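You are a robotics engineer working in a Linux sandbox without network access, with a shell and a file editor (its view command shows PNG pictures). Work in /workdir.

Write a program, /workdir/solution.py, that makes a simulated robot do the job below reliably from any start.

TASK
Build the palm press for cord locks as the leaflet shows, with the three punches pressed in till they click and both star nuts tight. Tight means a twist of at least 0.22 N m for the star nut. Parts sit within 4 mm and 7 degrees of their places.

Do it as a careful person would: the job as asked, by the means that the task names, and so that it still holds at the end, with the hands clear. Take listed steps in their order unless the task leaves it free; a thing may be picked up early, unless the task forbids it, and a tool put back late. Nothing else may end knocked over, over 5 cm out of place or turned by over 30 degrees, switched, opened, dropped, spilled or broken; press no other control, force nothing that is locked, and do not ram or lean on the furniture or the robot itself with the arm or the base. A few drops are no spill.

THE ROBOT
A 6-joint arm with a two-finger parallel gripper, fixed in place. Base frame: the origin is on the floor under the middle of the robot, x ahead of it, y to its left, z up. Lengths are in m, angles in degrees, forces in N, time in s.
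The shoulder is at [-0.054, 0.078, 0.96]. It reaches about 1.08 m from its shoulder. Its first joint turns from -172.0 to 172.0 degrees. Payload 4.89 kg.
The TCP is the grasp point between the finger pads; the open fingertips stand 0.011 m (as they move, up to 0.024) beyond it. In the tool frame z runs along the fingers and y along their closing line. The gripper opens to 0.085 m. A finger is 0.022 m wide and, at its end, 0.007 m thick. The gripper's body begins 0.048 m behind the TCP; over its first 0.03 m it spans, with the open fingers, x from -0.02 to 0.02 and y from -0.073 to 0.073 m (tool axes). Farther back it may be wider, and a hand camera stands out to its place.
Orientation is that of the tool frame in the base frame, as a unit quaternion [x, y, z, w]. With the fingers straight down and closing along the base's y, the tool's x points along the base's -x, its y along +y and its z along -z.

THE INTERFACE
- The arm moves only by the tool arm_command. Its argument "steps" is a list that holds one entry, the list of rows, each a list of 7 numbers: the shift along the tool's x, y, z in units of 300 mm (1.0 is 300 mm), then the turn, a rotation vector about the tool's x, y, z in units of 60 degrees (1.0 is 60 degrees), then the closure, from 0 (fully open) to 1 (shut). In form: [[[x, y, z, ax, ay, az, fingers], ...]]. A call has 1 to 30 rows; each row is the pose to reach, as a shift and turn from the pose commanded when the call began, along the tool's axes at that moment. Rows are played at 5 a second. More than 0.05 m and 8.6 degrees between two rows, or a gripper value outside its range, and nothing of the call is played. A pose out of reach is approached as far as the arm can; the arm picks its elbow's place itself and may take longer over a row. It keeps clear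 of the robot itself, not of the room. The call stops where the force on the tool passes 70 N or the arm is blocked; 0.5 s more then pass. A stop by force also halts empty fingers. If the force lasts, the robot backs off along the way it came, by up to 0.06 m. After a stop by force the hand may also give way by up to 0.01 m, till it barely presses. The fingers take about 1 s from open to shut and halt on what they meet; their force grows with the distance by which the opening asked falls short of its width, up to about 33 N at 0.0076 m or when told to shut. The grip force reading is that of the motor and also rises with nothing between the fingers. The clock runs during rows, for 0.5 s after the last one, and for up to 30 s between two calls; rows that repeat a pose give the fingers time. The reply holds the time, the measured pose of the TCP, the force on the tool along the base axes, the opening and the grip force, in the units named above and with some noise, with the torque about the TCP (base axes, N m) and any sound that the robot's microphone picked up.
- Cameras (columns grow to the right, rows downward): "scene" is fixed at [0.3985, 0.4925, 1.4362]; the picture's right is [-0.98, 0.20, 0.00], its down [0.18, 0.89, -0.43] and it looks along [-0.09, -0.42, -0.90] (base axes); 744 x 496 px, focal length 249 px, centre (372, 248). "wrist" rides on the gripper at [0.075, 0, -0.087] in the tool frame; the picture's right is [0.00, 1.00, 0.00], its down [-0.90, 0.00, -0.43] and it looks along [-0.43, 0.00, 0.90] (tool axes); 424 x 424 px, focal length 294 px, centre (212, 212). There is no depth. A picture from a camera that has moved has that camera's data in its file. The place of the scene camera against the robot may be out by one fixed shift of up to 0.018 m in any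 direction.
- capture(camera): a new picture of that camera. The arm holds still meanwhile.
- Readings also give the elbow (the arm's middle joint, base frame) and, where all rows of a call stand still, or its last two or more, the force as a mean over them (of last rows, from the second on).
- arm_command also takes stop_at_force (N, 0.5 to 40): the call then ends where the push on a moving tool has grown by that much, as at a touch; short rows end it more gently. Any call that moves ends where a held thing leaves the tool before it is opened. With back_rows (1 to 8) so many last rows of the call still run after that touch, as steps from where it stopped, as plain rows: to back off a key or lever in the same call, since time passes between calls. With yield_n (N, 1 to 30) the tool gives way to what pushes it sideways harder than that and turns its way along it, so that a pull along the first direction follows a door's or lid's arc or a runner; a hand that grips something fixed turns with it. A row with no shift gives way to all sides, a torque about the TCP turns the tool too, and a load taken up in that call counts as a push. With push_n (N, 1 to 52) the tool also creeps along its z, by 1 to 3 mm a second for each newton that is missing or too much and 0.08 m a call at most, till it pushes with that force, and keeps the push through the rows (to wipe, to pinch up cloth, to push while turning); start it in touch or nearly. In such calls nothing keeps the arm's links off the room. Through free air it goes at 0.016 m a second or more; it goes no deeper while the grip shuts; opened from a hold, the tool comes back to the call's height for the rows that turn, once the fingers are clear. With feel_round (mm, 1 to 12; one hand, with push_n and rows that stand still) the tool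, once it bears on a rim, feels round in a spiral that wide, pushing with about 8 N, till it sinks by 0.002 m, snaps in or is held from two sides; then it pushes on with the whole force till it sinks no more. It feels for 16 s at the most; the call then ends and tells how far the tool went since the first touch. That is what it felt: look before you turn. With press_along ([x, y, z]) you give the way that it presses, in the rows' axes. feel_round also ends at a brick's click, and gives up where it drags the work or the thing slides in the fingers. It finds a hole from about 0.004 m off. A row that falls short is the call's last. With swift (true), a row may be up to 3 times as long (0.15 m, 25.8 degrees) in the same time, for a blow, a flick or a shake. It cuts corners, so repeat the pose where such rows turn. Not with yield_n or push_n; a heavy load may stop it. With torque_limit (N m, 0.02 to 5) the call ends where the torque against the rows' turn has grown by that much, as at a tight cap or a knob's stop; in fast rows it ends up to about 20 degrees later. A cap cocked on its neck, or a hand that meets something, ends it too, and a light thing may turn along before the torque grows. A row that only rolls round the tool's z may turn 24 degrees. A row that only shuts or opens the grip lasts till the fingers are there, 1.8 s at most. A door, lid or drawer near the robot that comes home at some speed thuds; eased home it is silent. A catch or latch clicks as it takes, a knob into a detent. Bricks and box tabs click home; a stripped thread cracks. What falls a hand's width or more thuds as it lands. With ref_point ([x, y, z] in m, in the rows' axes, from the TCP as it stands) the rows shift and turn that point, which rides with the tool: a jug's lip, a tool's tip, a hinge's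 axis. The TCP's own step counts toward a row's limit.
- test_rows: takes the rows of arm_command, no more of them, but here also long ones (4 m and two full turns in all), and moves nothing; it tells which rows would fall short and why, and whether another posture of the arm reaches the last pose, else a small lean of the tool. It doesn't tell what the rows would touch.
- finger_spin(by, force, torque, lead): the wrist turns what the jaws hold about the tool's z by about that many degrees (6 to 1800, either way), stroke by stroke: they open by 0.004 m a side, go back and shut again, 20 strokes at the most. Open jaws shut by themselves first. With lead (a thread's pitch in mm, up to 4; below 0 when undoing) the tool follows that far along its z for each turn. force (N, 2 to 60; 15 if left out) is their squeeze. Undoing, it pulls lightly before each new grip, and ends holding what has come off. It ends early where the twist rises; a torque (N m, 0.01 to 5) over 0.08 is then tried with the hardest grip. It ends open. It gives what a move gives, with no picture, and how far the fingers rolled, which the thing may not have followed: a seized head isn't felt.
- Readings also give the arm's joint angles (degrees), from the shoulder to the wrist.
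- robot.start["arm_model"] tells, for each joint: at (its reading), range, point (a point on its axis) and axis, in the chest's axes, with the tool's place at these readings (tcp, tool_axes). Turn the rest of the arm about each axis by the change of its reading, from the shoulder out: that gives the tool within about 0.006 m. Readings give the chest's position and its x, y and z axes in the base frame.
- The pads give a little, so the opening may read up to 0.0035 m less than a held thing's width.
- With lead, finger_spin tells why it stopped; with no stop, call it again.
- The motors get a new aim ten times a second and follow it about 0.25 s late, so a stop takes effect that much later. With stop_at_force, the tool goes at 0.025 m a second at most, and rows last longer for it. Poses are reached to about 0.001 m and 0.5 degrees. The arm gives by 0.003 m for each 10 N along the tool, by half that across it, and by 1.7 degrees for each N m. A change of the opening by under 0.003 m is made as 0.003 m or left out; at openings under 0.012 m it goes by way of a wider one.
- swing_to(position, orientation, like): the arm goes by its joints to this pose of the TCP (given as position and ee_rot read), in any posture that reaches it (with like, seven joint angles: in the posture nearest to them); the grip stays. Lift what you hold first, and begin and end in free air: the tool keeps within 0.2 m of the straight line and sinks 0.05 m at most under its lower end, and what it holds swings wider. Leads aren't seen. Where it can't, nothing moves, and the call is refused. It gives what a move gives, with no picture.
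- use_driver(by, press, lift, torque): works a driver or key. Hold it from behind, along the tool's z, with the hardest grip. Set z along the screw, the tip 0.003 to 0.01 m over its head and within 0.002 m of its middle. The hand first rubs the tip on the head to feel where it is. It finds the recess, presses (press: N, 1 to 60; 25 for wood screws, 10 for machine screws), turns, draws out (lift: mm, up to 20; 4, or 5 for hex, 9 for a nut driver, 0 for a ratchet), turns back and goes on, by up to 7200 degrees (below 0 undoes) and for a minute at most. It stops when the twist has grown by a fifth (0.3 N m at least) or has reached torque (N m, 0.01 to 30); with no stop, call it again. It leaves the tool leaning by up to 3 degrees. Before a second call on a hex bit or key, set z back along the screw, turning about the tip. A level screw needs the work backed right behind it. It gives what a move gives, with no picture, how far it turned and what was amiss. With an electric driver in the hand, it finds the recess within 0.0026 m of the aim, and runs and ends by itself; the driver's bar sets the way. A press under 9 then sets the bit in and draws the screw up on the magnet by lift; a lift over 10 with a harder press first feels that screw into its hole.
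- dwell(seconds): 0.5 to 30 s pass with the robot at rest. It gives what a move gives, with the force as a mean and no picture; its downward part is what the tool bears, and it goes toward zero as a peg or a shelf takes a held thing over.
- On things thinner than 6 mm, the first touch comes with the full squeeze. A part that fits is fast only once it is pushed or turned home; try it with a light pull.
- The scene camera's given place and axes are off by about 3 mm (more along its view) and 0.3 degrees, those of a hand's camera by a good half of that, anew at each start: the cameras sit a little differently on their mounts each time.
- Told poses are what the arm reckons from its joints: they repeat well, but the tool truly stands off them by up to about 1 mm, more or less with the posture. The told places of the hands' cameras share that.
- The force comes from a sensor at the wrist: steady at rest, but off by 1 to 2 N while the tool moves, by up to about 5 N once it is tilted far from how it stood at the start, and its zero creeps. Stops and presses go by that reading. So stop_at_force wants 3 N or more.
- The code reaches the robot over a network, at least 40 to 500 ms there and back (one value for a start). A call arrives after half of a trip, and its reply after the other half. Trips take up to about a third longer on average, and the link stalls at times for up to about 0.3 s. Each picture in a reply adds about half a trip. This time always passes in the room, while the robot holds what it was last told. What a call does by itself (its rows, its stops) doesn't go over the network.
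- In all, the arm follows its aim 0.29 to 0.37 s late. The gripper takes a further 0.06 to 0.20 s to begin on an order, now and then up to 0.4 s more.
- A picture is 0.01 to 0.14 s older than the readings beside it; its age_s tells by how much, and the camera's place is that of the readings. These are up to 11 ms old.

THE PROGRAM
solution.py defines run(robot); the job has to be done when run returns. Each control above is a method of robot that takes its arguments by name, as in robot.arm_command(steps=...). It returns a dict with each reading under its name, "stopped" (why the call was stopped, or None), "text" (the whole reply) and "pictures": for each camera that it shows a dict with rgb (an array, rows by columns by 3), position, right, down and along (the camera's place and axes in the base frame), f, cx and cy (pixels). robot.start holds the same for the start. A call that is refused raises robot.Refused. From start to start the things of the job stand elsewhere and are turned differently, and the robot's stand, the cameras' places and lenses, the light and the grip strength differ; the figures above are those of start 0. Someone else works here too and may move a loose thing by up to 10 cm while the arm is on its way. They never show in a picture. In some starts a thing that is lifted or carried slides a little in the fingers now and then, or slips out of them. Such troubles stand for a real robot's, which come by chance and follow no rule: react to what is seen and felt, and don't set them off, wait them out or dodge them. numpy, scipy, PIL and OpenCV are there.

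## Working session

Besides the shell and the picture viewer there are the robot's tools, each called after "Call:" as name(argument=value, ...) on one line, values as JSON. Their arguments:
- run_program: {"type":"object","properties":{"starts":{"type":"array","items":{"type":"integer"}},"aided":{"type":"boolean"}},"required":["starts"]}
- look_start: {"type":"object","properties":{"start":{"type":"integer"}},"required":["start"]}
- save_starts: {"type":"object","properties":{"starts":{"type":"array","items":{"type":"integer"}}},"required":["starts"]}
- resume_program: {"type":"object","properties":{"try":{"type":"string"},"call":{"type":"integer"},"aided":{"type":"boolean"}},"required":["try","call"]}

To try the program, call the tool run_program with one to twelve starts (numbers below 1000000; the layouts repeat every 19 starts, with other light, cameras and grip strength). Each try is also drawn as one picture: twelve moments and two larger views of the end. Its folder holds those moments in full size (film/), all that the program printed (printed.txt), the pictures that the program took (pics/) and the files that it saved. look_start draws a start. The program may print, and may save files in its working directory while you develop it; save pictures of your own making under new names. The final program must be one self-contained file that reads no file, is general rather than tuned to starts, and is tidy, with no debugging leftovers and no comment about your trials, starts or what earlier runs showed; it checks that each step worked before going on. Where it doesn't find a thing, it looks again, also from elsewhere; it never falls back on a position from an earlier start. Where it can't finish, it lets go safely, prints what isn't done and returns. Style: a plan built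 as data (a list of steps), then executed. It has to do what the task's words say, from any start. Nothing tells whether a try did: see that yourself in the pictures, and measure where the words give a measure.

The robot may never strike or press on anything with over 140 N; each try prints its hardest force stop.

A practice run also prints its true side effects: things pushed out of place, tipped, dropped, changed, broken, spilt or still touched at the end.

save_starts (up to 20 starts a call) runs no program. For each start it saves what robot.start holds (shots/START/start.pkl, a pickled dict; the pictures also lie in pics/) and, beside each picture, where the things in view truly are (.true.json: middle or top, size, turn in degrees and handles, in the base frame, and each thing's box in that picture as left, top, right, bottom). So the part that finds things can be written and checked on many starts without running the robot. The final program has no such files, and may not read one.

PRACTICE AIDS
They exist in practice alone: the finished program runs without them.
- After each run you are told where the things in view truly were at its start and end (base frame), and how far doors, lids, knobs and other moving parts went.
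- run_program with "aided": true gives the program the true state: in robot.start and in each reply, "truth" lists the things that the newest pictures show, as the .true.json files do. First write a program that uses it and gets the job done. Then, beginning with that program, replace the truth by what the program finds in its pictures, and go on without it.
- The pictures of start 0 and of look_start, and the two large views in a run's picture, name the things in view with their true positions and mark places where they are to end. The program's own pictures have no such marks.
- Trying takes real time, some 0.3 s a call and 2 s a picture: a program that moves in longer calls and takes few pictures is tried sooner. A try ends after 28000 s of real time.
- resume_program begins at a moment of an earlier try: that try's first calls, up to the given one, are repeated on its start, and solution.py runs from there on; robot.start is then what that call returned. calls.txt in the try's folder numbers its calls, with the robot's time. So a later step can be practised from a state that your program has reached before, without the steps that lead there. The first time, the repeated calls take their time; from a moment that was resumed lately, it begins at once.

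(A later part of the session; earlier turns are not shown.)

```bash
cd /workdir && cat src/20_camera.py src/30_fit.py src/40_arm.py
```

```text
# ---------------------------------------------------------------- the hand and its camera

FULL_OPENING = 85.
FINGER_HALF_WIDTH = 11.


def fingertip(opening):
    """How far the fingertips stand beyond the TCP: they ride on swinging links."""
    return np.sqrt(57.1 ** 2 - (opening / 2 - 4.9) ** 2) - 32


def finger_boxes(opening):
    """Boxes (low corner, high corner) in the tool frame around the finger on the +y side."""
    inner, tip, w = opening / 2, fingertip(opening), FINGER_HALF_WIDTH
    return [((-w, inner, tip - 14), (w, inner + 8, tip)),
            ((-w, inner, tip - 38), (w, inner + 14, tip - 14)),
            ((-14, inner + 4, tip - 50), (14, inner + 26, tip - 38)),
            ((-19.5, max(inner - 3, 0), tip - 68), (19.5, inner + 32, tip - 50)),
            ((-19.5, 0, -107), (19.5, max(inner + 32, 66), max(tip - 68, -48)))]


class Camera:
    """What is learnt about the hand's camera: the error of its mount and its colour cast."""

    HUES = np.arange(-.6, .6, .01)
    USUAL_WOOD = np.array([.16, -.25, 5.05])

    def __init__(self):
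        self.mount = np.eye(4)
        self.hues_seen = np.zeros((len(self.HUES) - 1,) * 2)

    def wood_hue(self, colours):
        """The hue of the wood: that which best accounts for both the wood and the table in all pictures so far."""
        self.hues_seen += np.histogram2d(colours[:, 0], colours[:, 1], [self.HUES] * 2)[0]
        seen = np.sqrt(ndimage.gaussian_filter(self.hues_seen, 3))
        hues = np.stack(np.meshgrid(*[self.HUES[:-1] + .005] * 2, indexing='ij'), -1)
        usual = np.exp(-.5 * ((hues - self.USUAL_WOOD[:2]) ** 2).sum(-1) / .18 ** 2)
        merit = usual * (seen + ndimage.shift(seen, -100 * np.array(SHADES['table'][0][1:3]), order=0))
        return hues.reshape(-1, 2)[merit.argmax()]

    def paint_odds(self, rgb, usable):
        """For each paint, how well (0 to 255) each pixel goes with it."""
        log = np.log(rgb + 4)
        colour = np.stack([log[..., 0] - log[..., 1], log[..., 2] - log[..., 1], log.mean(-1)])
        colour[:2] -= self.wood_hue(colour[:, usable > 0].T)[:, None, None].astype(np.float32)
        coarse = colour[:, ::4, ::4]
        table = np.array(SHADES['table'][0][1:4])
        on_wood, on_table = (np.hypot(coarse[0] - hue[0], .7 * (coarse[1] - hue[1])) < .07 for hue in (0 * table, table))
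        ground = (on_wood | on_table) & (usable[::4, ::4] > 0)
        light = coarse[2] - on_table * table[2]
        level = np.median(np.r_[light[ground], np.full(200, self.USUAL_WOOD[2])])
        ground = (ground & (abs(light - level) < .7)).astype(float)
        light = level + cv2.GaussianBlur(ground * (light - level), (0, 0), 7) / (cv2.GaussianBlur(ground, (0, 0), 7) + .02)
        colour[2] -= cv2.resize(light, rgb.shape[1::-1])
        likely = np.zeros((len(PAINTS),) + rgb.shape[:2], np.float32)
        for layer, shades in zip(likely, SHADES.values()):
            for share, *shade in shades:
                near = 6 / (6 + sum(((c - mean) / width) ** 2 for c, mean, width in zip(colour, shade, shade[3:])))
                layer += float(share / np.prod(shade[3:])) * (near * near) ** 2 * np.sqrt(near)
        likely[:2] *= 10
        rivals = likely[:2].sum(0) + .3 * likely[2:].sum(0) + .05
        likely[:2] /= rivals
        likely[2:] /= rivals + .7 * likely[2:]
        return (255 * likely).astype(np.uint8)


def camera_pose(picture):
    return pose(np.c_[picture['right'], picture['down'], picture['along']], 1000 * np.asarray(picture['position']))


class View:
    """One picture of the hand's camera."""

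    def __init__(self, picture, tool, opening, camera):
        self.told, self.tool, self.camera = camera_pose(picture), tool, camera
        self.f, self.centre = picture['f'], np.array([picture['cx'], picture['cy']]) - .5
        rgb = cv2.GaussianBlur(np.asarray(picture['rgb'], np.float32), (0, 0), .6)
        self.whole = np.pad(np.ones(np.array(rgb.shape[:2]) - 6, np.uint8), 3)
        self.past_hand = self.whole.copy()
        for box, side in itertools.product(finger_boxes(opening), (1, -1)):
            corners = np.array(list(itertools.product(*zip(*box)))) * [1, side, 1]
            hull = cv2.convexHull(np.round(self.project(carry(tool, corners))).astype(np.int32))
            cv2.fillConvexPoly(self.past_hand, hull, 0)
        self.past_hand = cv2.erode(self.past_hand, np.ones((9, 9)), borderValue=1)
        self.paint = camera.paint_odds(rgb, self.past_hand)
        self.trust = self.past_hand * np.where(rgb[..., :2].min(-1) > 246, 1, 8).astype(np.uint8)
        self.image = 255 * (rgb / 255) ** .7
        coils = cv2.morphologyEx(self.paint[PAINTS.index('green')], cv2.MORPH_CLOSE, np.ones((7, 7))) / np.float32(255)
        self.image += .6 * coils[..., None] * (np.float32([40, 190, 40]) - self.image)

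    @property
    def frame(self):
        """The camera's pose, with the error of its mount taken out."""
        return self.told @ self.camera.mount

    @property
    def eye(self):
        return self.frame[:3, 3]

    def project(self, points):
        frame = self.frame
        q = (points - frame[:3, 3]) @ frame[:3, :3]
        return q[..., :2] * self.f / np.maximum(q[..., 2:], 5) + self.centre

    def read(self, layer, pixels):
        """A layer's values at the pixels, zero outside the picture."""
        flat = pixels.astype(np.float32).reshape(-1, 2)
        rows = np.concatenate([flat, np.zeros((256 - len(flat) % 256, 2), np.float32)]).reshape(-1, 256, 2)
        values = cv2.remap(layer, rows, None, cv2.INTER_LINEAR)
        return values.reshape(-1, *layer.shape[2:])[:len(flat)].reshape(pixels.shape[:-1] + layer.shape[2:])

    def shows(self, points):
        return self.read(self.past_hand, self.project(points)) > 0


# ---------------------------------------------------------------- fitting shapes to pictures

class Sighting:
    """The outline of a shape at several poses, and the edges that lie near it in one view.

    Edges behind the screens, which are (shape, pose) pairs, are left out. A held part is in front of the fingers.
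    """

    def __init__(self, shape, poses, view, screens=(), held=False):
        self.shape, self.view = shape, view
        self.eyes = carry(inverse(poses), view.eye[None])[:, 0]
        self.points, self.steps, self.shown = shape.outline(self.eyes)
        self.usable, self.screens = view.whole if held else view.past_hand, screens
        self.shown &= self.unscreened(carry(poses, self.points))

    def unscreened(self, points):
        view = self.view
        clear = view.read(self.usable, view.project(points)) > .5
        middle = points.mean((0, 1))
        size = np.linalg.norm(points - middle, axis=-1).max()
        for shape, T in self.screens:
            line = middle + unit(view.eye - middle) * np.arange(0, 150, 6)[:, None]
            near = shape.distance(carry(inverse(T), line)) < size + 4
            if near.any():
                depths = np.arange(max(6 * near.argmax() - 6, 2), 150 - 6 * near[::-1].argmax() + 6, 4.)
                probes = points[:, :, None] + unit(view.eye - points)[:, :, None] * depths[:, None]
                clear &= shape.distance(carry(inverse(T), probes).astype(np.float32)).min(-1) > -.2
        return clear

    def match(self, poses, reach):
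        """Finds the best edge within reach (mm) across each outline point."""
        view, frame = self.view, self.view.frame
        self.world = carry(poses, self.points)
        q = (self.world - frame[:3, 3]) @ frame[:3, :3]
        q[..., 2] = np.maximum(q[..., 2], 5)
        pixels = view.project(self.world)
        run = view.project(carry(poses, self.points + .1 * self.steps)) - pixels
        normal = unit(run)[..., ::-1] * [1, -1]
        self.scale = view.f / np.median(q[..., 2])
        self.length = self.shown * np.linalg.norm(run, axis=-1) * 10 / self.scale
        self.reach = max(reach * self.scale, 1.5)
        stride = max(.5, self.reach / 8)
        offsets = stride * np.arange(-np.ceil(self.reach / stride) - 2, np.ceil(self.reach / stride) + 3)
        seen = self.length > 0
        profile = view.read(view.image, pixels[seen][:, None] + normal[seen][:, None] * offsets[:, None])
        rise = np.sqrt(((profile[:, 2:] - profile[:, :-2]) ** 2).sum(-1)) / max(1, 2 * stride) ** .5
        before, here, after = rise[:, :-2], rise[:, 1:-1], rise[:, 2:]
        merit = ((here >= before) & (here > after)) * np.minimum(here, 30) * np.exp(
            -1.5 * (offsets[2:-2] / self.reach) ** 2)
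        at = np.arange(len(merit)), merit.argmax(1)
        apex = .5 * (before[at] - after[at]) / np.minimum(before[at] - 2 * here[at] + after[at], -1e-6)
        self.miss, self.strength = np.zeros(seen.shape), np.zeros(seen.shape)
        self.miss[seen] = offsets[2:-2][at[1]] + stride * np.clip(apex, -.5, .5)
        self.strength[seen] = np.clip((here[at] - 3.5) / 12, 0, 1) * (merit[at] > 0)
        pull = np.concatenate([normal, -(normal * q[..., :2]).sum(-1, keepdims=True) / q[..., 2:]], -1)
        self.pull = (pull * view.f / q[..., 2:]) @ frame[:3, :3].T
        self.weight = self.length * self.strength / (1 + (self.miss / (.45 * self.reach)) ** 2) ** 2 / 2.6
        return self

    def slopes(self, pivots):
        """How each miss changes with a shift, and with a turn about the pivots."""
        return np.concatenate([self.pull, np.cross(self.world - pivots[..., None, :], self.pull)], -1)

    def agreement(self):
        """The length of outline that lies on an edge, the length that lies near one, and the length in sight."""
        widths = max(.7, .45 * self.scale), max(1.3, 1.1 * self.scale)
        return *((self.length * self.strength * np.exp(-.5 * (self.miss / w) ** 2)).sum(1) for w in widths), self.length.sum(1)

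    def colouring(self, poses):
        """The area of skin that has the right paint, and the area in sight."""
        shape, view = self.shape, self.view
        keep = slice(None, None, max(1, len(shape.skin) // 160) | 1)
        skin = np.broadcast_to(shape.skin[keep], (len(poses),) + shape.skin[keep].shape)
        facing = (unit(self.eyes[:, None] - skin) * shape.normals[keep]).sum(-1)
        world = carry(poses, skin)
        area = np.maximum(facing - .15, 0) * shape.in_sight(skin, self.eyes) * self.unscreened(world)
        odds, pixels = np.zeros(area.shape), view.project(world)
        for paint in set(shape.paints):
            which = shape.paints[keep] == paint
            odds[:, which] = view.read(view.paint[paint], pixels[:, which]) / 255
        return (area * odds).sum(1), area.sum(1)


def scan(shape, poses, views, reach=(12, 12, 18), **options):
    """Tries each pose at all shifts within reach. Gives it at its best shift, with the length of outline on edges."""
    cell, slack = 1.5, int(np.linalg.norm(reach) / 2 + 2)
    shifts = cell * np.array(list(itertools.product(*(range(-int(r / cell), int(r / cell) + 1) for r in reach))))
    middle, fit = poses[:, :3, 3].mean(0), 0
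    for view in views:
        s = Sighting(shape, poses, view, **options)
        origin, scale = view.project(middle), cell * view.f / ((middle - view.eye) @ view.frame[:3, 2])
        spots = (view.project(carry(poses, s.points)) - origin) / scale
        runs = ((view.project(carry(poses, s.points + .1 * s.steps)) - origin) / scale - spots)[s.shown] * 10 * cell
        spots = np.round(spots[s.shown]).astype(int)
        half = int(abs(spots).max(initial=0))
        pixels = origin + scale / 2 * grid(np.zeros(3), 2 * (half + slack), 1)[..., :2]
        along_u, along_v = np.gradient(view.read(view.image, pixels), axis=(0, 1))
        edges = np.stack([(along_v ** 2 - along_u ** 2).sum(-1), -2 * (along_u * along_v).sum(-1)], -1)
        edges *= view.read(s.usable, pixels)[..., None] / (np.linalg.norm(edges, axis=-1, keepdims=True) + 25)
        edges = cv2.GaussianBlur(edges, (0, 0), 1.2)[::2, ::2]
        windows = np.lib.stride_tricks.sliding_window_view(edges, (2 * slack + 1,) * 2, (0, 1))
        cells, column = np.unique((spots + half) @ [2 * half + 1, 1], return_inverse=True)
        windows = windows[cells // (2 * half + 1), cells % (2 * half + 1)].reshape(len(cells), 2, (2 * slack + 1) ** 2)
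        wanted = (runs @ [1, 1j]) ** 2 / (np.linalg.norm(runs, axis=1) + 1e-9)
        response = sum(sparse.csr_matrix((weights, (np.nonzero(s.shown)[0], column)), (len(poses), len(cells)))
                       @ windows[:, k] for k, weights in enumerate((wanted.real, wanted.imag)))
        response -= .15 * np.bincount(np.nonzero(s.shown)[0], abs(wanted), len(poses))[:, None]
        offsets = np.clip(np.round((view.project(middle + shifts) - origin) / scale), -slack, slack).astype(int)
        fit = fit + response.astype(np.float32)[:, (offsets + slack) @ [2 * slack + 1, 1]]
    return shifted(poses, shifts[fit.argmax(1)]), fit.max(1)


def nudged(poses, step):
    return pose(spun(step[..., 3:]) @ poses[..., :3, :3], poses[..., :3, 3] + step[..., :3])


def refine(shape, poses, views, reaches, stiffness=None, **options):
    """Moves each pose till the shape's outline lies on the views' edges. Stiffness (6 x 6) ties it to its start."""
    moved = np.zeros((len(poses), 6))
    stiffness = np.zeros((6, 6)) if stiffness is None else stiffness
    damping = np.diag([.3, .3, .3, 60, 60, 60])
    for count, reach in enumerate(reaches):
        if count % 2 == 0:
            sightings = [Sighting(shape, poses, view, **options) for view in views]
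        normal, drive = stiffness + damping, -moved @ stiffness
        for s in sightings:
            slopes = s.match(poses, reach).slopes(poses[:, :3, 3])
            weighted = np.swapaxes(slopes * s.weight[..., None], 1, 2)
            normal, drive = normal + weighted @ slopes, drive + (weighted @ s.miss[..., None])[..., 0]
        step = np.linalg.solve(normal, drive[..., None])[..., 0]
        poses, moved = nudged(poses, step), moved + step
    return poses


def judge(shape, poses, views, **options):
    """For each pose: the share of its outline on edges, the weight of evidence, the share of skin in the right paint."""
    sightings = [Sighting(shape, poses, view, **options).match(poses, 1.5) for view in views]
    on_edge, near_edge, length = sum(np.array(s.agreement()) for s in sightings)
    painted, area = sum(np.array(s.colouring(poses)) for s in sightings)
    return on_edge / (length + 10), np.maximum(on_edge + 2 * near_edge - .8 * length, 0), painted / (area + 1)


def calibrate(things, views, mount, reaches=(3, 2, 1.5, 1, 1, 1)):
    """Fits the camera's mount along with the things [shape, pose], changing both in place."""
    error = np.r_[mount[:3, 3], Rotation.from_matrix(mount[:3, :3]).as_rotvec()]
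    prior = np.diag([.5] * 3 + [1e5] * 3)
    for reach in reaches:
        size = 6 * len(things) + 6
        normal, drive = np.diag(np.tile([.3, .3, .3, 60, 60, 60], len(things) + 1)), np.zeros(size)
        normal[-6:, -6:] += prior
        drive[-6:] -= prior @ error
        for (k, (shape, T)), view in itertools.product(enumerate(things), views):
            if view.shows(carry(T, shape.creases[::8])).mean() > .25:
                s = Sighting(shape, T[None], view).match(T[None], reach)
                by_camera = (s.slopes(view.eye)[0].reshape(-1, 2, 3) @ view.frame[:3, :3]).reshape(-1, 6)
                slopes = np.c_[s.slopes(T[:3, 3])[0], -by_camera]
                columns = np.r_[6 * k:6 * k + 6, size - 6:size]
                normal[np.ix_(columns, columns)] += slopes.T @ (slopes * s.weight[0, :, None])
                drive[columns] += slopes.T @ (s.weight[0] * s.miss[0])
        step = np.linalg.solve(normal, drive).reshape(-1, 6)
        for (_, T), own in zip(things, step):
            T[:] = nudged(T, own)
        error += step[-1]
        mount[:] = pose(spun(error[3:]), error[:3])


# ---------------------------------------------------------------- the arm

DOWN = np.diag([-1., 1, -1])
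ROWS_PER_CALL = 30


class Kinematics:
    """Closed-form kinematics of the six joints, with the elbow up and the wrist outward."""

    def __init__(self, start):
        model = start['arm_model']
        point, axis = 1000 * np.array(model['point']), np.array(model['axis'])
        self.origin = 1000 * np.array(start['chest position']) + point[0]
        self.upper, self.fore = (np.linalg.norm(np.cross(point[b] - point[a], axis[1])) for a, b in ((1, 3), (3, 4)))
        self.side = (point[5] - point[0]) @ axis[1]
        self.link = (point[5] - point[6]) @ axis[5]
        self.hand = (1000 * np.array(model['tcp']) - point[5]) @ axis[6]
        self.limits = np.radians(np.array(model['range'])[[0, 1, 3, 4, 5, 6]])

    def solve(self, T):
        """The joint angles for tool poses, and how many degrees they have to spare."""
        x, z = T[..., :3, 0], T[..., :3, 2]
        wrist = T[..., :3, 3] - self.hand * z - self.origin
        q1 = np.arctan2(wrist[..., 1], wrist[..., 0]) - np.arcsin(
            np.clip(self.side / np.hypot(wrist[..., 0], wrist[..., 1]), -1, 1))
        out = np.stack([np.cos(q1), np.sin(q1), 0 * q1], -1)
        across = np.cross(Z, out)
        back = unit(np.cross(across, z))
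        end = wrist + self.link * back
        r, h = (end * out).sum(-1), end[..., 2]
        q3 = np.arccos(np.clip((r * r + h * h - self.upper ** 2 - self.fore ** 2) / (2 * self.upper * self.fore), -1, 1))
        q2 = np.arctan2(r, h) - np.arctan2(self.fore * np.sin(q3), self.upper + self.fore * np.cos(q3))
        q4 = q2 + q3 + np.arctan2(-back[..., 2], -(back * out).sum(-1))
        q5 = np.arccos(np.clip((z * across).sum(-1), -1, 1))
        q6 = np.arctan2((np.cross(back, x) * z).sum(-1), (back * x).sum(-1))
        q = np.stack([q1, q2, q3, q4, q5, q6], -1)
        spare = np.degrees(np.minimum(q - self.limits[:, 0], self.limits[:, 1] - q)) - [2, 2, 10, 4, 20, 4]
        return q, spare.min(-1)

    def chain(self, q):
        """The tool's poses at joint angles, and balls (centres, radii) that cover the forearm and the wrist."""
        q1, q2, q3, q4, q5, q6 = (q[..., k, None] for k in range(6))
        out = np.cos(q1) * X + np.sin(q1) * Y
        across = np.cross(Z, out)
        upper, fore, back = (np.sin(a) * out + np.cos(a) * Z for a in (q2, q2 + q3, q2 + q3 - q4 - np.pi / 2))
        z = np.cos(q5) * across + np.sin(q5) * np.cross(back, across)
        x = np.cos(q6) * back + np.sin(q6) * np.cross(z, back)
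        end = self.origin + self.upper * upper + self.fore * fore
        wrist = end + self.side * across - self.link * back
        centres = ([end - d * fore + 7 * across for d in (50, 100, 150, 200)]
                   + [end + d * across for d in (-20, 30, 80, self.side)]
                   + [wrist + d * back for d in (50, self.link + 35)] + [wrist + d * z for d in (-30, 15, 60, 95)])
        return pose(np.stack([x, np.cross(z, x), z], -1), wrist + self.hand * z), np.stack(centres, -2), 48

    def sweep(self, start, goal, stride, degrees):
        """Tool poses on the way of an even turn of the joints."""
        a, b = self.solve(start)[0], self.solve(goal)[0]
        fine = self.chain(a + (b - a) * np.linspace(0, 1, 41)[:, None])[0]
        count = int(np.ceil(40 * max(step.max() / most for step, most in zip(gaps(fine[1:], fine[:-1]), (stride, degrees)))))
        return np.array([*self.chain(a + (b - a) * np.arange(1, count)[:, None] / max(count, 1))[0], goal])


class Arm:
    """Moves the tool and keeps its latest readings."""

    def __init__(self, robot):
        self.robot, self.kinematics = robot, Kinematics(robot.start)
        self.closure, self.clicks = 0., 0
        self.note(robot.start)

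    def note(self, reading, aim=None):
        """Takes in a reading. Rows count from the commanded pose, which is the last aim unless the call ended early."""
        self.reading = reading
        self.tool = pose(Rotation.from_quat(reading['ee_rot']).as_matrix(), 1000 * np.array(reading['position']))
        self.opening = 1000 * reading['opening']
        self.force = np.array(reading.get('mean force') or reading['contact_force'])
        self.clicks += bool(re.search('heard.*(snap|click)', reading['text']))
        if aim is None or reading['stopped']:
            self.aim = self.tool
        else:
            distance, degrees = gaps(aim, self.tool)
            pressing = np.linalg.norm(self.force) > 4
            self.aim = between(aim, self.tool, 0 if pressing else 1 if distance > 1.3 or degrees > .7 else .2)
        return reading['stopped']

    def play(self, poses, **options):
        """Runs through the poses, one a row. Tells why it was stopped, if it was."""
        poses = np.array(poses)
        while len(poses):
            rows = inverse(self.aim) @ poses[:ROWS_PER_CALL]
            turns = np.degrees(Rotation.from_matrix(rows[:, :3, :3]).as_rotvec())
            count = int(np.cumprod(np.linalg.norm(turns, axis=1) < 165).sum())
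            rows = np.c_[rows[:, :3, 3] / 300, turns / 60, np.full(len(rows), self.closure)][:count]
            aim = None if 'push_n' in options else poses[count - 1]
            if self.note(self.robot.arm_command(steps=[rows.tolist()], **options), aim):
                return self.reading['stopped']
            poses = poses[count:]

    def line(self, goal, stride=40, rest=0, **options):
        """Goes straight to a pose and stays there for some rows."""
        return self.play([*straight(self.aim, goal, stride), *[goal] * rest], **options)

    def set_opening(self, opening):
        """Sets the opening that the next rows ask for."""
        self.closure = float(np.clip(1 - opening / FULL_OPENING, 0, 1))

    def open_to(self, opening):
        self.set_opening(opening)
        self.play([self.aim] * 4)


def gaps(A, B):
    """The distance and the angle between poses."""
    trace = (A[..., :3, :3] * B[..., :3, :3]).sum((-1, -2))
    return np.linalg.norm(A[..., :3, 3] - B[..., :3, 3], axis=-1), np.degrees(np.arccos(np.clip(trace / 2 - .5, -1, 1)))


def straight(A, B, stride=40):
    distance, degrees = gaps(A, B)
    count = max(1, int(np.ceil(max(distance / stride, degrees / 7.5))))
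    return between(A, B, np.arange(1, count + 1) / count)
```

```bash
cd /workdir && cat src/50_scene.py src/55_find.py
```

```text
# ---------------------------------------------------------------- the scene

KIT = {'ram': 1, 'bridge': 1, 'rod': 1, 'spring': 2, 'cup': 3, 'collar': 2, 'bush': 2, 'nut': 2, 'punch': 3}
BARS = ('ram', 'bridge')
REVERSIBLE = ('collar', 'spring', 'ram', 'bridge')
RACK_ON_BOARD = pose(p=(-245, -70, 0))
# The arm keeps out of the corner of the room behind this point of the board's frame, where a door stands open.
DOOR_CORNER = np.array([-510, 370, 0])


@dataclass(eq=False)
class Thing:
    kind: str
    pose: np.ndarray
    merit: float = 1.
    built: bool = False
    views: list = field(default_factory=list)
    misses: list = field(default_factory=list)

    @property
    def shape(self):
        return SHAPES[self.kind]

    @property
    def middle(self):
        return self.pose[:3, 3]

    @property
    def axis(self):
        return self.pose[:3, 2]

    @property
    def skin(self):
        return carry(self.pose, self.shape.skin)

    def distance(self, points, within=25):
        """The distance of points from the thing, or `within` where they are clearly farther."""
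        corners = carry(self.pose, self.shape.corners)
        low, high = corners.min(0) - within, corners.max(0) + within
        result = np.full(points.shape[:-1], within, np.float32)
        near = np.logical_and.reduce([(points[..., k] > low[k]) & (points[..., k] < high[k]) for k in range(3)])
        if near.any():
            result[near] = self.shape.distance(carry(inverse(self.pose).astype(np.float32), points[near]))
        return result


def nearest(things, points, radii=0.):
    """The gap between balls and the nearest of the things, up to 20 mm."""
    within = 20 + np.max(radii)
    low, high = np.array([(points[..., k].min(), points[..., k].max()) for k in range(3)]).T
    gap = np.full(points.shape[:-1], within, np.float32)
    for thing in things:
        if np.linalg.norm(thing.middle.clip(low, high) - thing.middle) < thing.shape.reach + within:
            gap = np.minimum(gap, thing.distance(points, within))
    return np.minimum(gap - radii, 20)


class Scene:
    """The board with its rack and base, the parts that were found, and the room that other things take."""

    CELL = 8.
    SPAN = 640.

    def __init__(self, board, rack, base):
        self.board, self.rack, self.base = board, rack, base
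        self.parts = []
        self.on_table = self.bulky = self.clutter = None

    @property
    def centre(self):
        return self.board.middle - Z * BOARD_THICKNESS

    @property
    def table(self):
        return self.centre[2]

    def things(self, but=()):
        return [thing for thing in (self.rack, self.base, *self.parts) if thing not in but]

    def loose(self, kind=None):
        return [part for part in self.parts if not part.built and kind in (None, part.kind)]

    def missing(self):
        """How many parts of each kind are not accounted for."""
        counts = {kind: count - sum(part.kind == kind for part in self.parts) for kind, count in KIT.items()}
        return {kind: count for kind, count in counts.items() if count}

    def screens(self, but=()):
        return [(thing.shape, thing.pose) for thing in self.things(but) if thing.built]

    def ground(self, points, radii=0.):
        """The gap between balls and the table or the board."""
        return np.minimum(points[..., 2] - radii - self.table, nearest([self.board], points, radii))

    def door_distance(self, points):
        local = carry(inverse(self.board.pose), points) - DOOR_CORNER
        return outside(local[..., 0], -local[..., 1])

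    def distance(self, points, but=()):
        return np.minimum(self.ground(points), nearest(self.things(but), points))

    def _cells(self, points):
        cells = np.round((points - self.centre + [self.SPAN, self.SPAN, 0]) / self.CELL).astype(int)
        return tuple(np.moveaxis(np.clip(cells, 0, np.array(self.clutter.shape) - 1), -1, 0))

    def clutter_distance(self, points):
        above = np.maximum(points[..., 2] - self.table - self.CELL * self.clutter.shape[2], 0)
        return np.maximum(self.clutter[self._cells(points)], np.where(above > 0, above, -np.inf))

    def over_table(self, points):
        return self.on_table[self._cells(points)[:2]]

    def crowded(self, points):
        """Whether points lie over something much larger than a part."""
        return self.bulky[self._cells(points)[:2]]

    def carve(self, views):
        """Maps the other things: what stands where no view sees through to the table or the board."""
        ground = grid(self.centre, self.SPAN, self.CELL)
        levels = np.arange(40) * self.CELL
        clear = np.zeros(ground.shape[:2] + levels.shape, bool)
        for view in views:
            bare = ((view.paint[0] > 128) | (view.paint[1] > 128)) * view.past_hand
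            bare = cv2.erode(bare, np.ones((3, 3)))
            for k, level in enumerate(levels[levels < view.eye[2] - self.table - 40]):
                clear[..., k] |= view.read(bare, view.project(ground + Z * (level + 2))) > 0
        green = gather(views, ground)[PAINTS.index('table')] > .6
        patches, count = ndimage.label(ndimage.binary_opening(green, iterations=2))
        green = np.isin(patches, np.nonzero(np.bincount(patches.ravel())[1:] > 150)[0] + 1)
        hull = cv2.convexHull(np.argwhere(green)[:, ::-1].astype(np.int32))
        self.on_table = cv2.fillConvexPoly(np.zeros(green.shape, np.uint8), hull, 1) > 0
        known = np.min([nearest([self.board, *self.things()], ground + Z * level) for level in (8, 22)], 0) < 12
        taken = ndimage.binary_opening(~clear[..., 0] & self.on_table & ~known, np.ones((3, 3)))
        self.bulky = ndimage.binary_dilation(ndimage.binary_opening(taken, np.ones((8, 8))))
        solid = np.logical_and.accumulate(~clear, -1) & taken[..., None]
        solid[0, 0, -1] = True
        beyond, within = (ndimage.distance_transform_edt(cells).astype(np.float32) for cells in (~solid, solid))
        self.clutter = self.CELL * (beyond - within + solid - .5)


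def gather(views, points):
    """For each paint, its mean odds at the points over the views that show them."""
    total, weight = 0, 1e-3
    for view in views:
        pixels = view.project(points)
        share = view.read(view.trust, pixels) * np.float32(300 / (view.eye[2] - points[0, 0, 2])) ** 2
        total, weight = total + share * np.array([view.read(layer, pixels) for layer in view.paint]), weight + share
    return (total / weight / 255).astype(np.float32)


# ---------------------------------------------------------------- finding things

USUAL_TABLE = 750.
LEAST_MERIT = .22


def blobs(odds, against, points, shape):
    """The places (contrast, point, yaw) where a shape's slab, or else a disc, has most odds and least against it around."""
    step = points[1, 0, 0] - points[0, 0, 0]
    half = shape.slab[:2] if shape.slab else (shape.radius,)
    rim = 12 + max(half) / 12
    around = grid(np.zeros(3), step * np.ceil((np.linalg.norm(half) + rim) / step), step)
    yaws = np.arange(0, 180, 6. if shape.slab else 180.)
    contrast = []
    for yaw in yaws:
        local = abs(around @ turn(Z, yaw))
        gap = outside(local[..., 0] - half[0], local[..., 1] - half[1]) if shape.slab else np.hypot(
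            local[..., 0], local[..., 1]) - shape.radius
        inner, outer = gap < 0, (gap > 4) & (gap < rim)
        contrast.append(cv2.filter2D(odds, -1, inner / inner.sum()) - cv2.filter2D(against, -1, outer / outer.sum()))
    best, which = np.max(contrast, 0), np.argmax(contrast, 0)
    tops = np.argwhere((best == ndimage.maximum_filter(best, 2 * int(min(half) / step * .6) + 1)) & (best > .05))
    return sorted(((best[i, j], points[i, j], yaws[which[i, j]]) for i, j in tops), key=lambda top: -top[0])[:40]


def attitudes(kind, yaw=0):
    """Rotations that cover all the ways in which a part may lie."""
    if kind in BARS:
        angles = itertools.product(yaw + np.array([-2.4, -.8, .8, 2.4]), (-4, 0, 4), (-22, -11, 0, 11, 22, 90))
        return Rotation.from_euler('ZYX', list(angles), degrees=True).as_matrix()
    step = 11.25 if kind == 'rod' else 22.5
    tilts = np.arange(0, 91 if kind in (*REVERSIBLE, 'rod') else 181, step)
    angles = [(bearing, tilt, spin - bearing) for tilt in tilts for spin in ((0, 20, 40) if kind == 'nut' else (0,))
              for bearing in spread(0, 360, .7 * step / (np.sin(np.radians(tilt)) + 1e-3))]
    return Rotation.from_euler('ZYZ', angles, degrees=True).as_matrix()


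def nearest_views(views, point, count=4):
    return sorted((view for view in views if view.shows(point)), key=lambda view: np.linalg.norm(view.eye - point))[:count]


def at_rest(shape, poses, scene, but, slack):
    """How likely (0 to 1) a part is to lie so: it must touch something, and should not be about to topple."""
    skin = carry(poses, np.r_[shape.skin[::3], shape.creases])
    gaps = scene.distance(skin, but)
    least = gaps.min(1)
    spans = (skin - poses[:, None, :3, 3]) @ (turn(Z, np.arange(0, 360, 45)) @ X).T
    overhang = -np.where((gaps < least[:, None] + 2)[..., None], spans, -99).max(1).min(1)
    return np.interp(overhang, [1, 9], [1, .7]) / (1 + (np.maximum(abs(least) - 1, 0) / slack) ** 2)


def best_fit(kind, guesses, views, scene, but=(), thorough=False):
    """Refines guesses at a part's pose, and gives the one that goes best with the views and rests on something."""
    shape = SHAPES[kind]
    screens = scene.screens(but)
    poses, fit = scan(shape, guesses, views, screens=screens)
    order = np.argsort(-fit)
    poses = np.r_[poses[order[:40]], guesses[order[:30 if kind in BARS else 120]]] if thorough else poses[order[:12]]
    for reaches, keep in (((2.5, 2, 1.5), 8 if thorough else 3), ((1.5, 1, 1, 1), 1)):
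        poses = refine(shape, poses, views, reaches, screens=screens)
        share, evidence, painted = judge(shape, poses, views, screens=screens)
        likely = np.minimum(1, .25 + painted) * at_rest(shape, poses, scene, but, 4 * reaches[-1])
        best = np.argsort(-evidence * likely)[:keep]
        poses, merit = poses[best], (share * likely)[best]
    if kind in REVERSIBLE and poses[0, 2, 2] < 0:
        poses = poses @ pose(turn(X, 180))
    return Thing(kind, poses[0], merit[0])


def refit(part, views, scene):
    """The best fit of a part's kind about where the part is thought to be."""
    shape = part.shape
    turns = attitudes(part.kind, np.degrees(np.arctan2(part.pose[1, 0], part.pose[0, 0])))
    guesses = pose(turns, carry(part.pose, shape.mark[None]) - turns @ shape.mark)
    return best_fit(part.kind, guesses, views, scene, [part], thorough=len(views) < 3)


def overlap(a, b):
    """The share of the smaller thing's skin that lies well inside the other."""
    a, b = sorted((a, b), key=lambda thing: thing.shape.reach)
    inside = b.shape.distance(carry(inverse(b.pose), a.skin), solid=not b.shape.slab) < -1
    return max(inside.mean(), float(np.linalg.norm(a.middle - b.middle) < 7))


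def find_parts(wanted, views, scene, centre, span, heights=(20,)):
    """Looks in a square of the table for the wanted numbers of parts, and adds those it finds to the scene."""
    maps = [(points, gather(views, points)) for points in (
        grid([*centre[:2], scene.table + height], span, 4) for height in (*heights, *[84] * ('rod' in wanted)))]
    found = []
    for kind, count in wanted.items():
        shape = SHAPES[kind]
        places = []
        for points, odds in maps if kind == 'rod' else maps[:len(heights)]:
            own = odds[PAINTS.index(shape.paint)] * scene.over_table(points)
            ground = np.maximum(odds[:2].sum(0), nearest(scene.things(), points) < 8)
            against = .6 * own + .4 * (1 - np.minimum(ground, 1))
            places += blobs(own * (1 - .6 * scene.crowded(points) * (kind not in BARS)), against, points, shape)
        places = [place for place in sorted(places, key=lambda place: -place[0])
                  if all(part.distance(place[1]) > 3 for part in scene.parts if part.shape.paint == shape.paint)]
        places = places[:(2 + count + 4 * (shape.paint in ('black', 'brass'))) * (1 if kind in BARS else 2)]
        for _, point, yaw in places:
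            near = nearest_views(views, point)
            if len(near) > 1:
                turns = attitudes(kind, yaw)
                found.append(best_fit(kind, pose(turns, point - turns @ shape.mark), near, scene))
                found[-1].merit *= 1 - .4 * scene.crowded(found[-1].skin).mean() * (kind not in BARS)
    wanted = dict(wanted)
    for part in sorted(found, key=lambda part: -part.merit):
        if part.merit > LEAST_MERIT and wanted[part.kind] and all(overlap(part, other) < .08 for other in scene.parts):
            scene.parts.append(part)
            wanted[part.kind] -= 1
    return found


def find_board(views):
    """Finds the board as a patch that is not table, then the base in its middle and the rack at one end."""
    points = grid([600, 0, USUAL_TABLE + BOARD_THICKNESS], 900, 10)
    seen = np.any([view.shows(points) for view in views], 0)
    odds = np.where(seen, 1 - gather(views, points)[PAINTS.index('table')], .5)
    for _, point, yaw in blobs(odds, odds, points, SHAPES['board'])[:3]:
        ray = (point - views[0].eye) / (point - views[0].eye)[2]
        guesses = np.array([pose(turn(Z, yaw), point + ray * rise) for rise in range(-60, 61, 15)])
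        level = np.diag([0, 0, 0, 1e8, 1e8, 0])
        boards = refine(SHAPES['board'], guesses, views, (30, 20, 12, 8, 5, 3), level)
        bases = refine(SHAPES['base'], boards, views, (8, 5, 3, 2), level)
        share = judge(SHAPES['base'], bases, views)[0]
        if share.max() > .3:
            base = bases[share.argmax()]
            ways = np.array([base, base @ pose(turn(Z, 180))])
            racks = refine(SHAPES['rack'], ways @ RACK_ON_BOARD, views, (6, 4, 3, 2), level + np.diag([0, 0, 99, 0, 0, 0]))
            way = judge(SHAPES['rack'], racks, views)[0].argmax()
            return Scene(Thing('board', ways[way].copy()), Thing('rack', racks[way], built=True), Thing('base', ways[way], built=True))
```

```bash
cd /workdir && cat src/60_plan.py
```

```text
# ---------------------------------------------------------------- planning moves and grasps

@dataclass(frozen=True)
class Seat:
    """How a kind of part goes in, as heights of the part's underside above the board."""
    home: float
    rims: tuple
    caught: float
    slack: float = 3.


RAM_TOP, BRIDGE_TOP = 77, SHOULDER + 11.6

# A part comes down past its rims to its home. Once it is caught, it slides home by itself when let go.
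# It counts as home when it is seen within the slack of that height.
SEATS = {
    'cup': Seat(POCKET_FLOOR, (PLATE_TOP,), PLATE_TOP - 4.5),
    'collar': Seat(PLATE_TOP, (STUD_TOP, SHOULDER), SHOULDER - 14),
    'spring': Seat(30.5, (STUD_TOP, SHOULDER), SHOULDER - 14, 6),
    'ram': Seat(RAM_TOP - 11.6, (STUD_TOP, SHOULDER), RAM_TOP - 6),
    'bush': Seat(RAM_TOP - 9.8, (STUD_TOP, SHOULDER, RAM_TOP), SHOULDER - 20),
    'punch': Seat(RAM_TOP - 22, (RAM_TOP,), RAM_TOP - 9),
    'bridge': Seat(SHOULDER, (STUD_TOP,), SHOULDER + 9),
    'nut': Seat(BRIDGE_TOP, (STUD_TOP,), STUD_TOP - 2.5, 2),
    'rod': Seat(RAM_TOP + 10, (BRIDGE_TOP,), BRIDGE_TOP - 18, 4),
}

# Where each kind can be gripped: (width, lower end, upper end) along its axis.
GRIPS = {
    'cup': [(27.9, -10.9, 10.9)], 'collar': [(28.8, -5.2, 5.2)], 'spring': [(25, -16, 16)],
    'bush': [(27, .2, 9.6), (19.4, -9.6, .2)], 'punch': [(20, 6, 16)], 'nut': [(35, -3, 8)], 'rod': [(38, 22.5, 34)],
    'ram': [(38, -5.8, 5.8)], 'bridge': [(30, -5.8, 5.8)],
}
LYING_TILTS = {kind: (90,) for kind in KIT} | {'punch': (78.5,), 'rod': (79,), 'bush': (69, 90)}
TOP_HEAVY = ('punch', 'rod')
HOVER = 32.


@functools.lru_cache(None)
def hand_balls(opening):
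    """Balls (centres, radii) in the tool frame that fill out the gripper and its camera."""
    tip, *links = finger_boxes(opening)
    sided = [(*tip, 0, 4.4)] + [(*box, r, 1.4 * r) for box, r in zip(links, (3.5, 6, 8, 9.5))]
    single = [((-56, -22, -128), (-28, 22, -82), 11, 14), ((62, -18, -120), (98, 18, -85), 11, 14),
              ((35, -10, -118), (66, 10, -96), 10, 14), ((-40, -40, -170), (40, 40, -80), 40, 12)]
    balls = []
    for count, (low, high, r, step) in enumerate(sided + single):
        lines = [np.linspace(a + r, b - r, int(np.ceil(max(b - a - 2 * r, 0) / step)) + 1) for a, b in zip(low, high)]
        for side in (1, -1) if count < len(sided) else (1,):
            balls += [(x, side * y, z, r) for x, y, z in itertools.product(*lines)]
    balls = np.array(balls, np.float32)
    return balls[:, :3], balls[:, 3]


@dataclass
class Hold:
    """A way to grip a part: the tool's pose in the part's frame."""
    tool: np.ndarray
    width: float
    cost: float


@functools.lru_cache(None)
def holds(kind):
    """The ways to grip a kind of part across its axis, each to be tried at several bearings about that axis."""
    found = []
    slants = (0, 12, 24, 36) if kind in BARS else (0, 15, 30, 38, 45, 52, 60, 75, 90, 105, 120, 135, 150, 165, 180)
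    for (width, low, high), slant in itertools.product(GRIPS[kind], sorted({*slants, *(-s for s in slants[1:-1])})):
        R = turn(Y, slant) @ DOWN
        line = np.linspace(low, high, 41)[:, None] * Z - Z * (low + high) / 2
        asides = (0, -22, 22, -45, 45) if kind in BARS else (0, -3.5, 3.5, -7, 7)
        for aside, depth in itertools.product(asides, (-10, -6, -3, 0, 1.5, 3, 5, 8, 12)):
            middle = np.array([0 if kind in BARS else aside, 0, fingertip(width) - depth])
            x, _, z = np.moveaxis((line + X * np.array([0, -2, 2, -4, 4])[:, None, None]) @ R + middle, -1, 0)
            on_pad = (abs(x) < FINGER_HALF_WIDTH - .7) & (z < fingertip(width) - .7) & (z > fingertip(width) - 34)
            contact, *if_misplaced = on_pad.mean(1) * (high - low)
            tool = pose(R, Z * (low + high) / 2 + X * aside * (kind in BARS) - R @ middle)
            centres, radii = hand_balls(round(width + 3))
            if contact > 3.9 and (SHAPES[kind].distance(carry(tool, centres)) - radii).min() > .9:
                cost = max(0, min(high - low, 14) - contact) ** 2 / 14 + abs(aside) / (15 if kind in BARS else 10)
                cost += 2 * np.square(np.maximum(1 - np.array(if_misplaced) / min(contact, 7), 0)).sum()
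                found.append(Hold(tool, width, cost + .3 * (slant > 0) + 2 * (width < GRIPS[kind][0][0])))
    return found


def seat_holds(kind):
    """The holds by which a part can be built in: a nut has to turn about the tool's own axis."""
    return [hold for hold in holds(kind) if kind != 'nut' or abs(hold.tool[0, 2:]).sum() < .01]


def end_holds(kind):
    """The ways to grip a round part by its two ends, for where its sides are hemmed in."""
    shape = SHAPES[kind]
    width, R = shape.top - shape.bottom, np.c_[Y, Z, X]
    return [Hold(pose(R, -R @ [aside, 0, fingertip(width) - depth]), width, 5 + abs(aside) / 4)
            for aside, depth in itertools.product((0, -4, 4, -7, 7), (2, 4, 7))] if width < 40 and not shape.slab else []


def bearings(kind):
    """The turns about its own axis that leave a part the same to the fingers."""
    return pose(turn(Z, np.arange(0, 360, 180 if kind in BARS else 60 if kind == 'nut' else 15)))


def backed(tools, distance):
    """Tool poses drawn back from a part as nearly upward as the open fingers allow."""
    y = tools[..., :3, 1]
    return shifted(tools, distance * unit(Z - y * y[..., 2:]))


def aimed(turns, lens, target, distance):
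    """Tool poses from which the camera sees the target a little above the middle of its picture."""
    return pose(turns, target - distance * (turns @ lens[:3, :3] @ unit(Z - Y * .17)) - turns @ lens[:3, 3])


def pinch(gap, least, ample):
    """The cost of a narrow gap."""
    return np.where(gap < least, np.inf, 4 * (np.maximum(ample - gap, 0) / (ample - least)) ** 2)


@dataclass
class Berth:
    """Where a part may be put: its poses, each with a cost, and how much higher it may be let go."""
    poses: np.ndarray
    costs: np.ndarray
    rises: np.ndarray
    entry: float
    most_slant: float = 62.


@dataclass
class Move:
    """How to take a part and where it is bound for."""
    cost: float
    hold: Hold
    tool: np.ndarray
    opening: float
    berth: Berth


class Planner:
    def __init__(self, scene, kinematics):
        self.scene, self.kinematics = scene, kinematics
        x, y, _ = carry(scene.board.pose, DOOR_CORNER[None])[0] - kinematics.origin
        side = int(y > 0)
        kinematics.limits[0, side] = np.arctan2(y, x) + (1 - 2 * side) * np.arcsin(min(1, 70 / np.hypot(x, y)))

    def gaps(self, tools, opening, but=(), load=None):
        """For each tool pose, the least gap of the hand, arm and load to the ground, to known things, to other things."""
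        centres, radii = hand_balls(round(opening))
        if load is not None:
            centres, radii = np.r_[centres, load], np.r_[radii, np.zeros(len(load))]
        _, links, thickness = self.kinematics.chain(self.kinematics.solve(tools)[0])
        scene, found = self.scene, []
        for points, r in ((carry(tools, centres).astype(np.float32), radii), (links, thickness)):
            room = np.minimum(scene.ground(points, r), scene.door_distance(points) - r)
            found.append([room.min(-1), nearest(scene.things(but), points, r).min(-1),
                          (scene.clutter_distance(points) - r).min(-1)])
        return np.min(found, 0)

    def crowding(self, tools, opening, but=()):
        ground, known, other = self.gaps(tools, opening, but)
        return .4 * pinch(ground, 1, 3.5) + pinch(known, 1.2, 6) + .4 * np.maximum(12 - other, 0)

    def strain(self, tools):
        """The cost of a posture: leaning, and being near the end of a joint's range."""
        lean = angle(tools[..., :3, 2], -Z)
        spare = np.minimum(*(self.kinematics.solve(shifted(tools, Z * rise))[1] for rise in (0, HOVER + 10)))
        return np.where(lean > 66, np.inf, (lean / 42) ** 2 + (np.maximum(lean - 45, 0) / 9) ** 2) + .3 * pinch(spare, 0, 10)

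    def raised(self, tool, height):
        """A pose above the tool, drawn in toward the robot as far as its reach demands."""
        inward = unit((self.kinematics.origin - tool[:3, 3]) * [1, 1, 0])
        tries = shifted(tool, Z * max(height - tool[2, 3], 0) + inward * np.arange(0, 241, 20)[:, None])
        return tries[(self.kinematics.solve(tries)[1] > -1).argmax()]

    def route(self, start, goal, opening, but=(), load=None):
        """Rows from start to goal: up, across by the joints and down, no higher than what is in the way demands."""
        best = -np.inf, None
        for height in (0, *np.arange(max(start[2, 3], goal[2, 3]), self.scene.table + 560, 25)):
            a, b = (self.raised(end, height) for end in (start, goal))
            legs = straight(start, a, 8), self.kinematics.sweep(a, b, 14, 4), straight(b, goal, 8)
            up, across, down = (self.gaps(leg, opening, but, load).min(0) for leg in legs)
            room = min(across.min() - 14, up.min() - min(up[0] - 1, 1), down.min() - min(down[-1] - 1, 1))
            if room > best[0] + .5 or room > 0:
                best = room, (a, b)
            if room > 0:
                break
        a, b = best[1]
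        rows = list(self.kinematics.sweep(a, b, 44, 7.5))
        if gaps(start, a)[0] > 1:
            rows = [*straight(start, a), a, *rows]
        return [*rows, b, *straight(b, goal, 30)] if gaps(b, goal)[0] > 1 else rows

    def viewpoint(self, target, distance, lens, here, opening, toward=Z, apart=(), facing=None, but=()):
        """A tool pose that shows the target, best from `toward`, and not from near any direction in `apart`."""
        leans = [(bearing, lean) for lean in range(0, 51, 10) for bearing in spread(0, 360, 600 / (lean + 1e-3))]
        turns = Rotation.from_euler('ZYZ', [(bearing, lean, roll - bearing) for bearing, lean in leans
                                            for roll in range(0, 360, 20)], degrees=True).as_matrix() @ DOWN
        farther = np.array([1, 1.25, 1.55])[:, None]
        tools = aimed(turns, lens, target, (distance * farther)[..., None])
        back = unit(carry(tools[0], lens[None, :3, 3])[:, 0] - target)
        cost = (angle(back, toward) / 14) ** 2 + sum((np.maximum(50 - angle(back, other), 0) / 8) ** 2 for other in apart)
        if facing is not None:
            cost = cost + (angle(turns[:, :, 0] * [1, 1, 0], facing) / 30) ** 2
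        travel = np.linalg.norm(self.kinematics.solve(tools)[0] - self.kinematics.solve(here)[0], axis=-1)
        cost = (cost + 9 * (farther - 1) + self.strain(tools) + .3 * travel).ravel()
        tools, best = tools.reshape(-1, 4, 4), (np.inf, None)
        for batch in np.argsort(cost)[:2400].reshape(-1, 60):
            if cost[batch[0]] >= best[0]:
                break
            eyes = carry(tools[batch], lens[None, :3, 3])
            sight = target + unit(eyes - target) * np.arange(20, 160, 7)[:, None]
            hidden = nearest(self.scene.things(but), sight).min(1)
            total = cost[batch] + pinch(self.gaps(tools[batch], opening).min(0), 10, 18) + np.clip(9 - hidden, 0, 12)
            best = min(best, (total.min(), tools[batch[total.argmin()]]), key=lambda option: option[0])
        return best[1]

    def take(self, part, hold, limit):
        """The best way (cost, tool, opening) to get a hold on a part where it lies."""
        tools = part.pose @ bearings(part.kind) @ hold.tool
        strain, best = self.strain(tools), (limit, None, None)
        strain += sum(5 * (gaps(tools, missed)[1] < 25) for missed in part.misses)
        for margin, extra in ((10, 0), (5, 2.5)):
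            cost = strain + extra
            for rise, opening in ((0, hold.width + margin), (0, hold.width), (12, hold.width + margin),
                                  (HOVER, hold.width + margin), (70, hold.width + margin)):
                open_ = cost < best[0]
                if open_.any():
                    here = self.crowding(backed(tools[open_], rise), opening, [part])
                    cost[open_] = np.maximum(cost[open_], strain[open_] + extra + here)
            if cost.min() < best[0]:
                best = cost.min(), tools[cost.argmin()], hold.width + margin
        return best

    def leave(self, part, grip, width, berth, limit=np.inf):
        """The best way (cost, part's pose, how much higher it is let go) to put down a part held at `grip`."""
        tools = berth.poses @ inverse(grip)
        strain = berth.costs + np.maximum(*(self.strain(shifted(tools, Z * rise)) for rise in (berth.rises[0], berth.entry)))
        strain[angle(tools[:, :3, 2], -Z) > berth.most_slant] = np.inf
        crowding, best = np.zeros(len(tools)), (limit, None, None)
        for rise in (*np.arange(berth.entry + 36, berth.rises[-1] + 6, -12), *berth.rises[::-1]):
            open_ = strain + crowding < best[0]
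            if not open_.any():
                break
            for opening in (width + 8, width) if rise in berth.rises else (width + 8,):
                here = self.crowding(backed(tools[open_], rise), opening, [part])
                crowding[open_] = np.maximum(crowding[open_], here)
            cost = np.where(open_, strain + crowding + rise / 40, np.inf)
            if rise in berth.rises and cost.min() < best[0]:
                best = cost.min(), berth.poses[cost.argmin()], rise
        return best

    def move(self, part, berth, options, limit):
        """The cheapest move of a part to a berth by one of the holds, if there is any under the limit."""
        tools = np.array([hold.tool for hold in options])[:, None]
        taking = self.strain(part.pose @ bearings(part.kind) @ tools).min(1)
        leaving = (self.strain(berth.poses @ tools) + berth.costs).min(1)
        bounds = taking + leaving + [hold.cost for hold in options]
        best = None
        for k in np.argsort(bounds):
            if bounds[k] >= limit - .3:
                break
            hold = options[k]
            cost, tool, opening = self.take(part, hold, limit - hold.cost - leaving[k])
            if tool is not None:
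                rest, place, _ = self.leave(part, inverse(hold.tool), hold.width, berth, limit - hold.cost - cost)
                if place is not None:
                    limit = hold.cost + cost + rest
                    best = Move(limit, hold, tool, opening, berth)
        return best

    def seat(self, kind, home):
        """The berth of a part in the press."""
        seat = SEATS[kind]
        turns = pose(turn(Z, np.arange(0, 360, 180 if kind in BARS else 15)))
        drop = seat.caught - seat.home
        rises = np.array([drop - 2.]) if kind == 'nut' else np.linspace(0, drop - 1, int(np.clip(drop / 2.5, 2, 9)))
        return Berth(home @ turns, np.zeros(len(turns)), rises, seat.rims[0] - seat.home, 3 if kind == 'nut' else 62)

    def free_spots(self, part, count=3):
        """Level places with room around them and well within reach, as (cost, point)."""
        scene = self.scene
        points = grid(scene.centre, 400, 20).reshape(-1, 3)
        on_board = scene.board.distance(points + Z * 4) < 0
        points[on_board, 2] += BOARD_THICKNESS
        compass = turn(Z, np.arange(0, 360, 30)) @ X
        size = min(part.shape.reach, 48)
        near, far = (points[:, None] + compass * r + Z * 8 for r in (size + 8, size + 40))
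        level = abs(scene.ground(near) - 8).max(1) < 1
        level &= scene.over_table(far).all(1) & (scene.clutter_distance(far).min(1) > 20)
        things = scene.things([part])
        level &= (nearest(things, near).min(1) > 8) & (nearest(things, points + Z * 8) > 15)
        radius = np.linalg.norm((points - self.kinematics.origin)[:, :2], axis=1)
        cost = (abs(radius - 620) / 160) ** 2 + (20 - nearest(things, far).mean(1)) / 3 + .7 * ~on_board
        cost += np.maximum(220 - np.linalg.norm(points - scene.centre, axis=1), 0) / 60
        cost += np.maximum(450 - scene.door_distance(points), 0) / 80
        cost = np.where(level, cost + np.linalg.norm(points - part.middle, axis=1) / 500, np.inf)
        spots = []
        while len(spots) < count and np.isfinite(cost.min()):
            spots.append((cost.min(), points[cost.argmin()]))
            cost[np.linalg.norm(points - spots[-1][1], axis=1) < 70] = np.inf
        return spots

    def rest(self, part, lying):
        """A berth on free ground, where the part stands as it is built in, or lies with its top toward the robot."""
        kind, poses, costs = part.kind, [], []
        for (cost, spot), yaw in itertools.product(self.free_spots(part), range(0, 360, 30)):
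            outward = unit((spot - self.kinematics.origin) * [1, 1, 0])
            rolls = range(0, 360, 60 if kind == 'nut' else 30)
            for tilt, roll in itertools.product(LYING_TILTS[kind], rolls) if lying else [(0, 0)]:
                R = turn(Z, yaw) @ turn(Y, tilt) @ turn(Z, roll)
                if not lying or angle(R[:, 2], -outward) < 100:
                    poses.append(pose(R, spot - Z * (part.shape.creases @ R[2]).min()))
                    costs.append(.3 * cost + lying * (angle(R[:, 2], -outward) / 70) ** 2)
        return Berth(np.array(poses), np.array(costs), np.array([0., 1.5]), 0) if poses else None

    def plan(self, part, home):
        """The best next move for a part: straight into the press, or to where it can be gripped afresh."""
        kind = part.kind
        best = self.move(part, self.seat(kind, home), seat_holds(kind), 30)
        detours = [(False, 7)] * (kind not in TOP_HEAVY) + [(True, 11)] * (kind not in BARS)
        for lying, extra in detours:
            limit = best.cost - extra if best else 40
            berth = self.rest(part, lying) if limit > 1 else None
            move = berth and self.move(part, berth, holds(kind) + end_holds(kind) * lying, limit)
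            if move:
                best = move
                best.cost += extra
        return best
```

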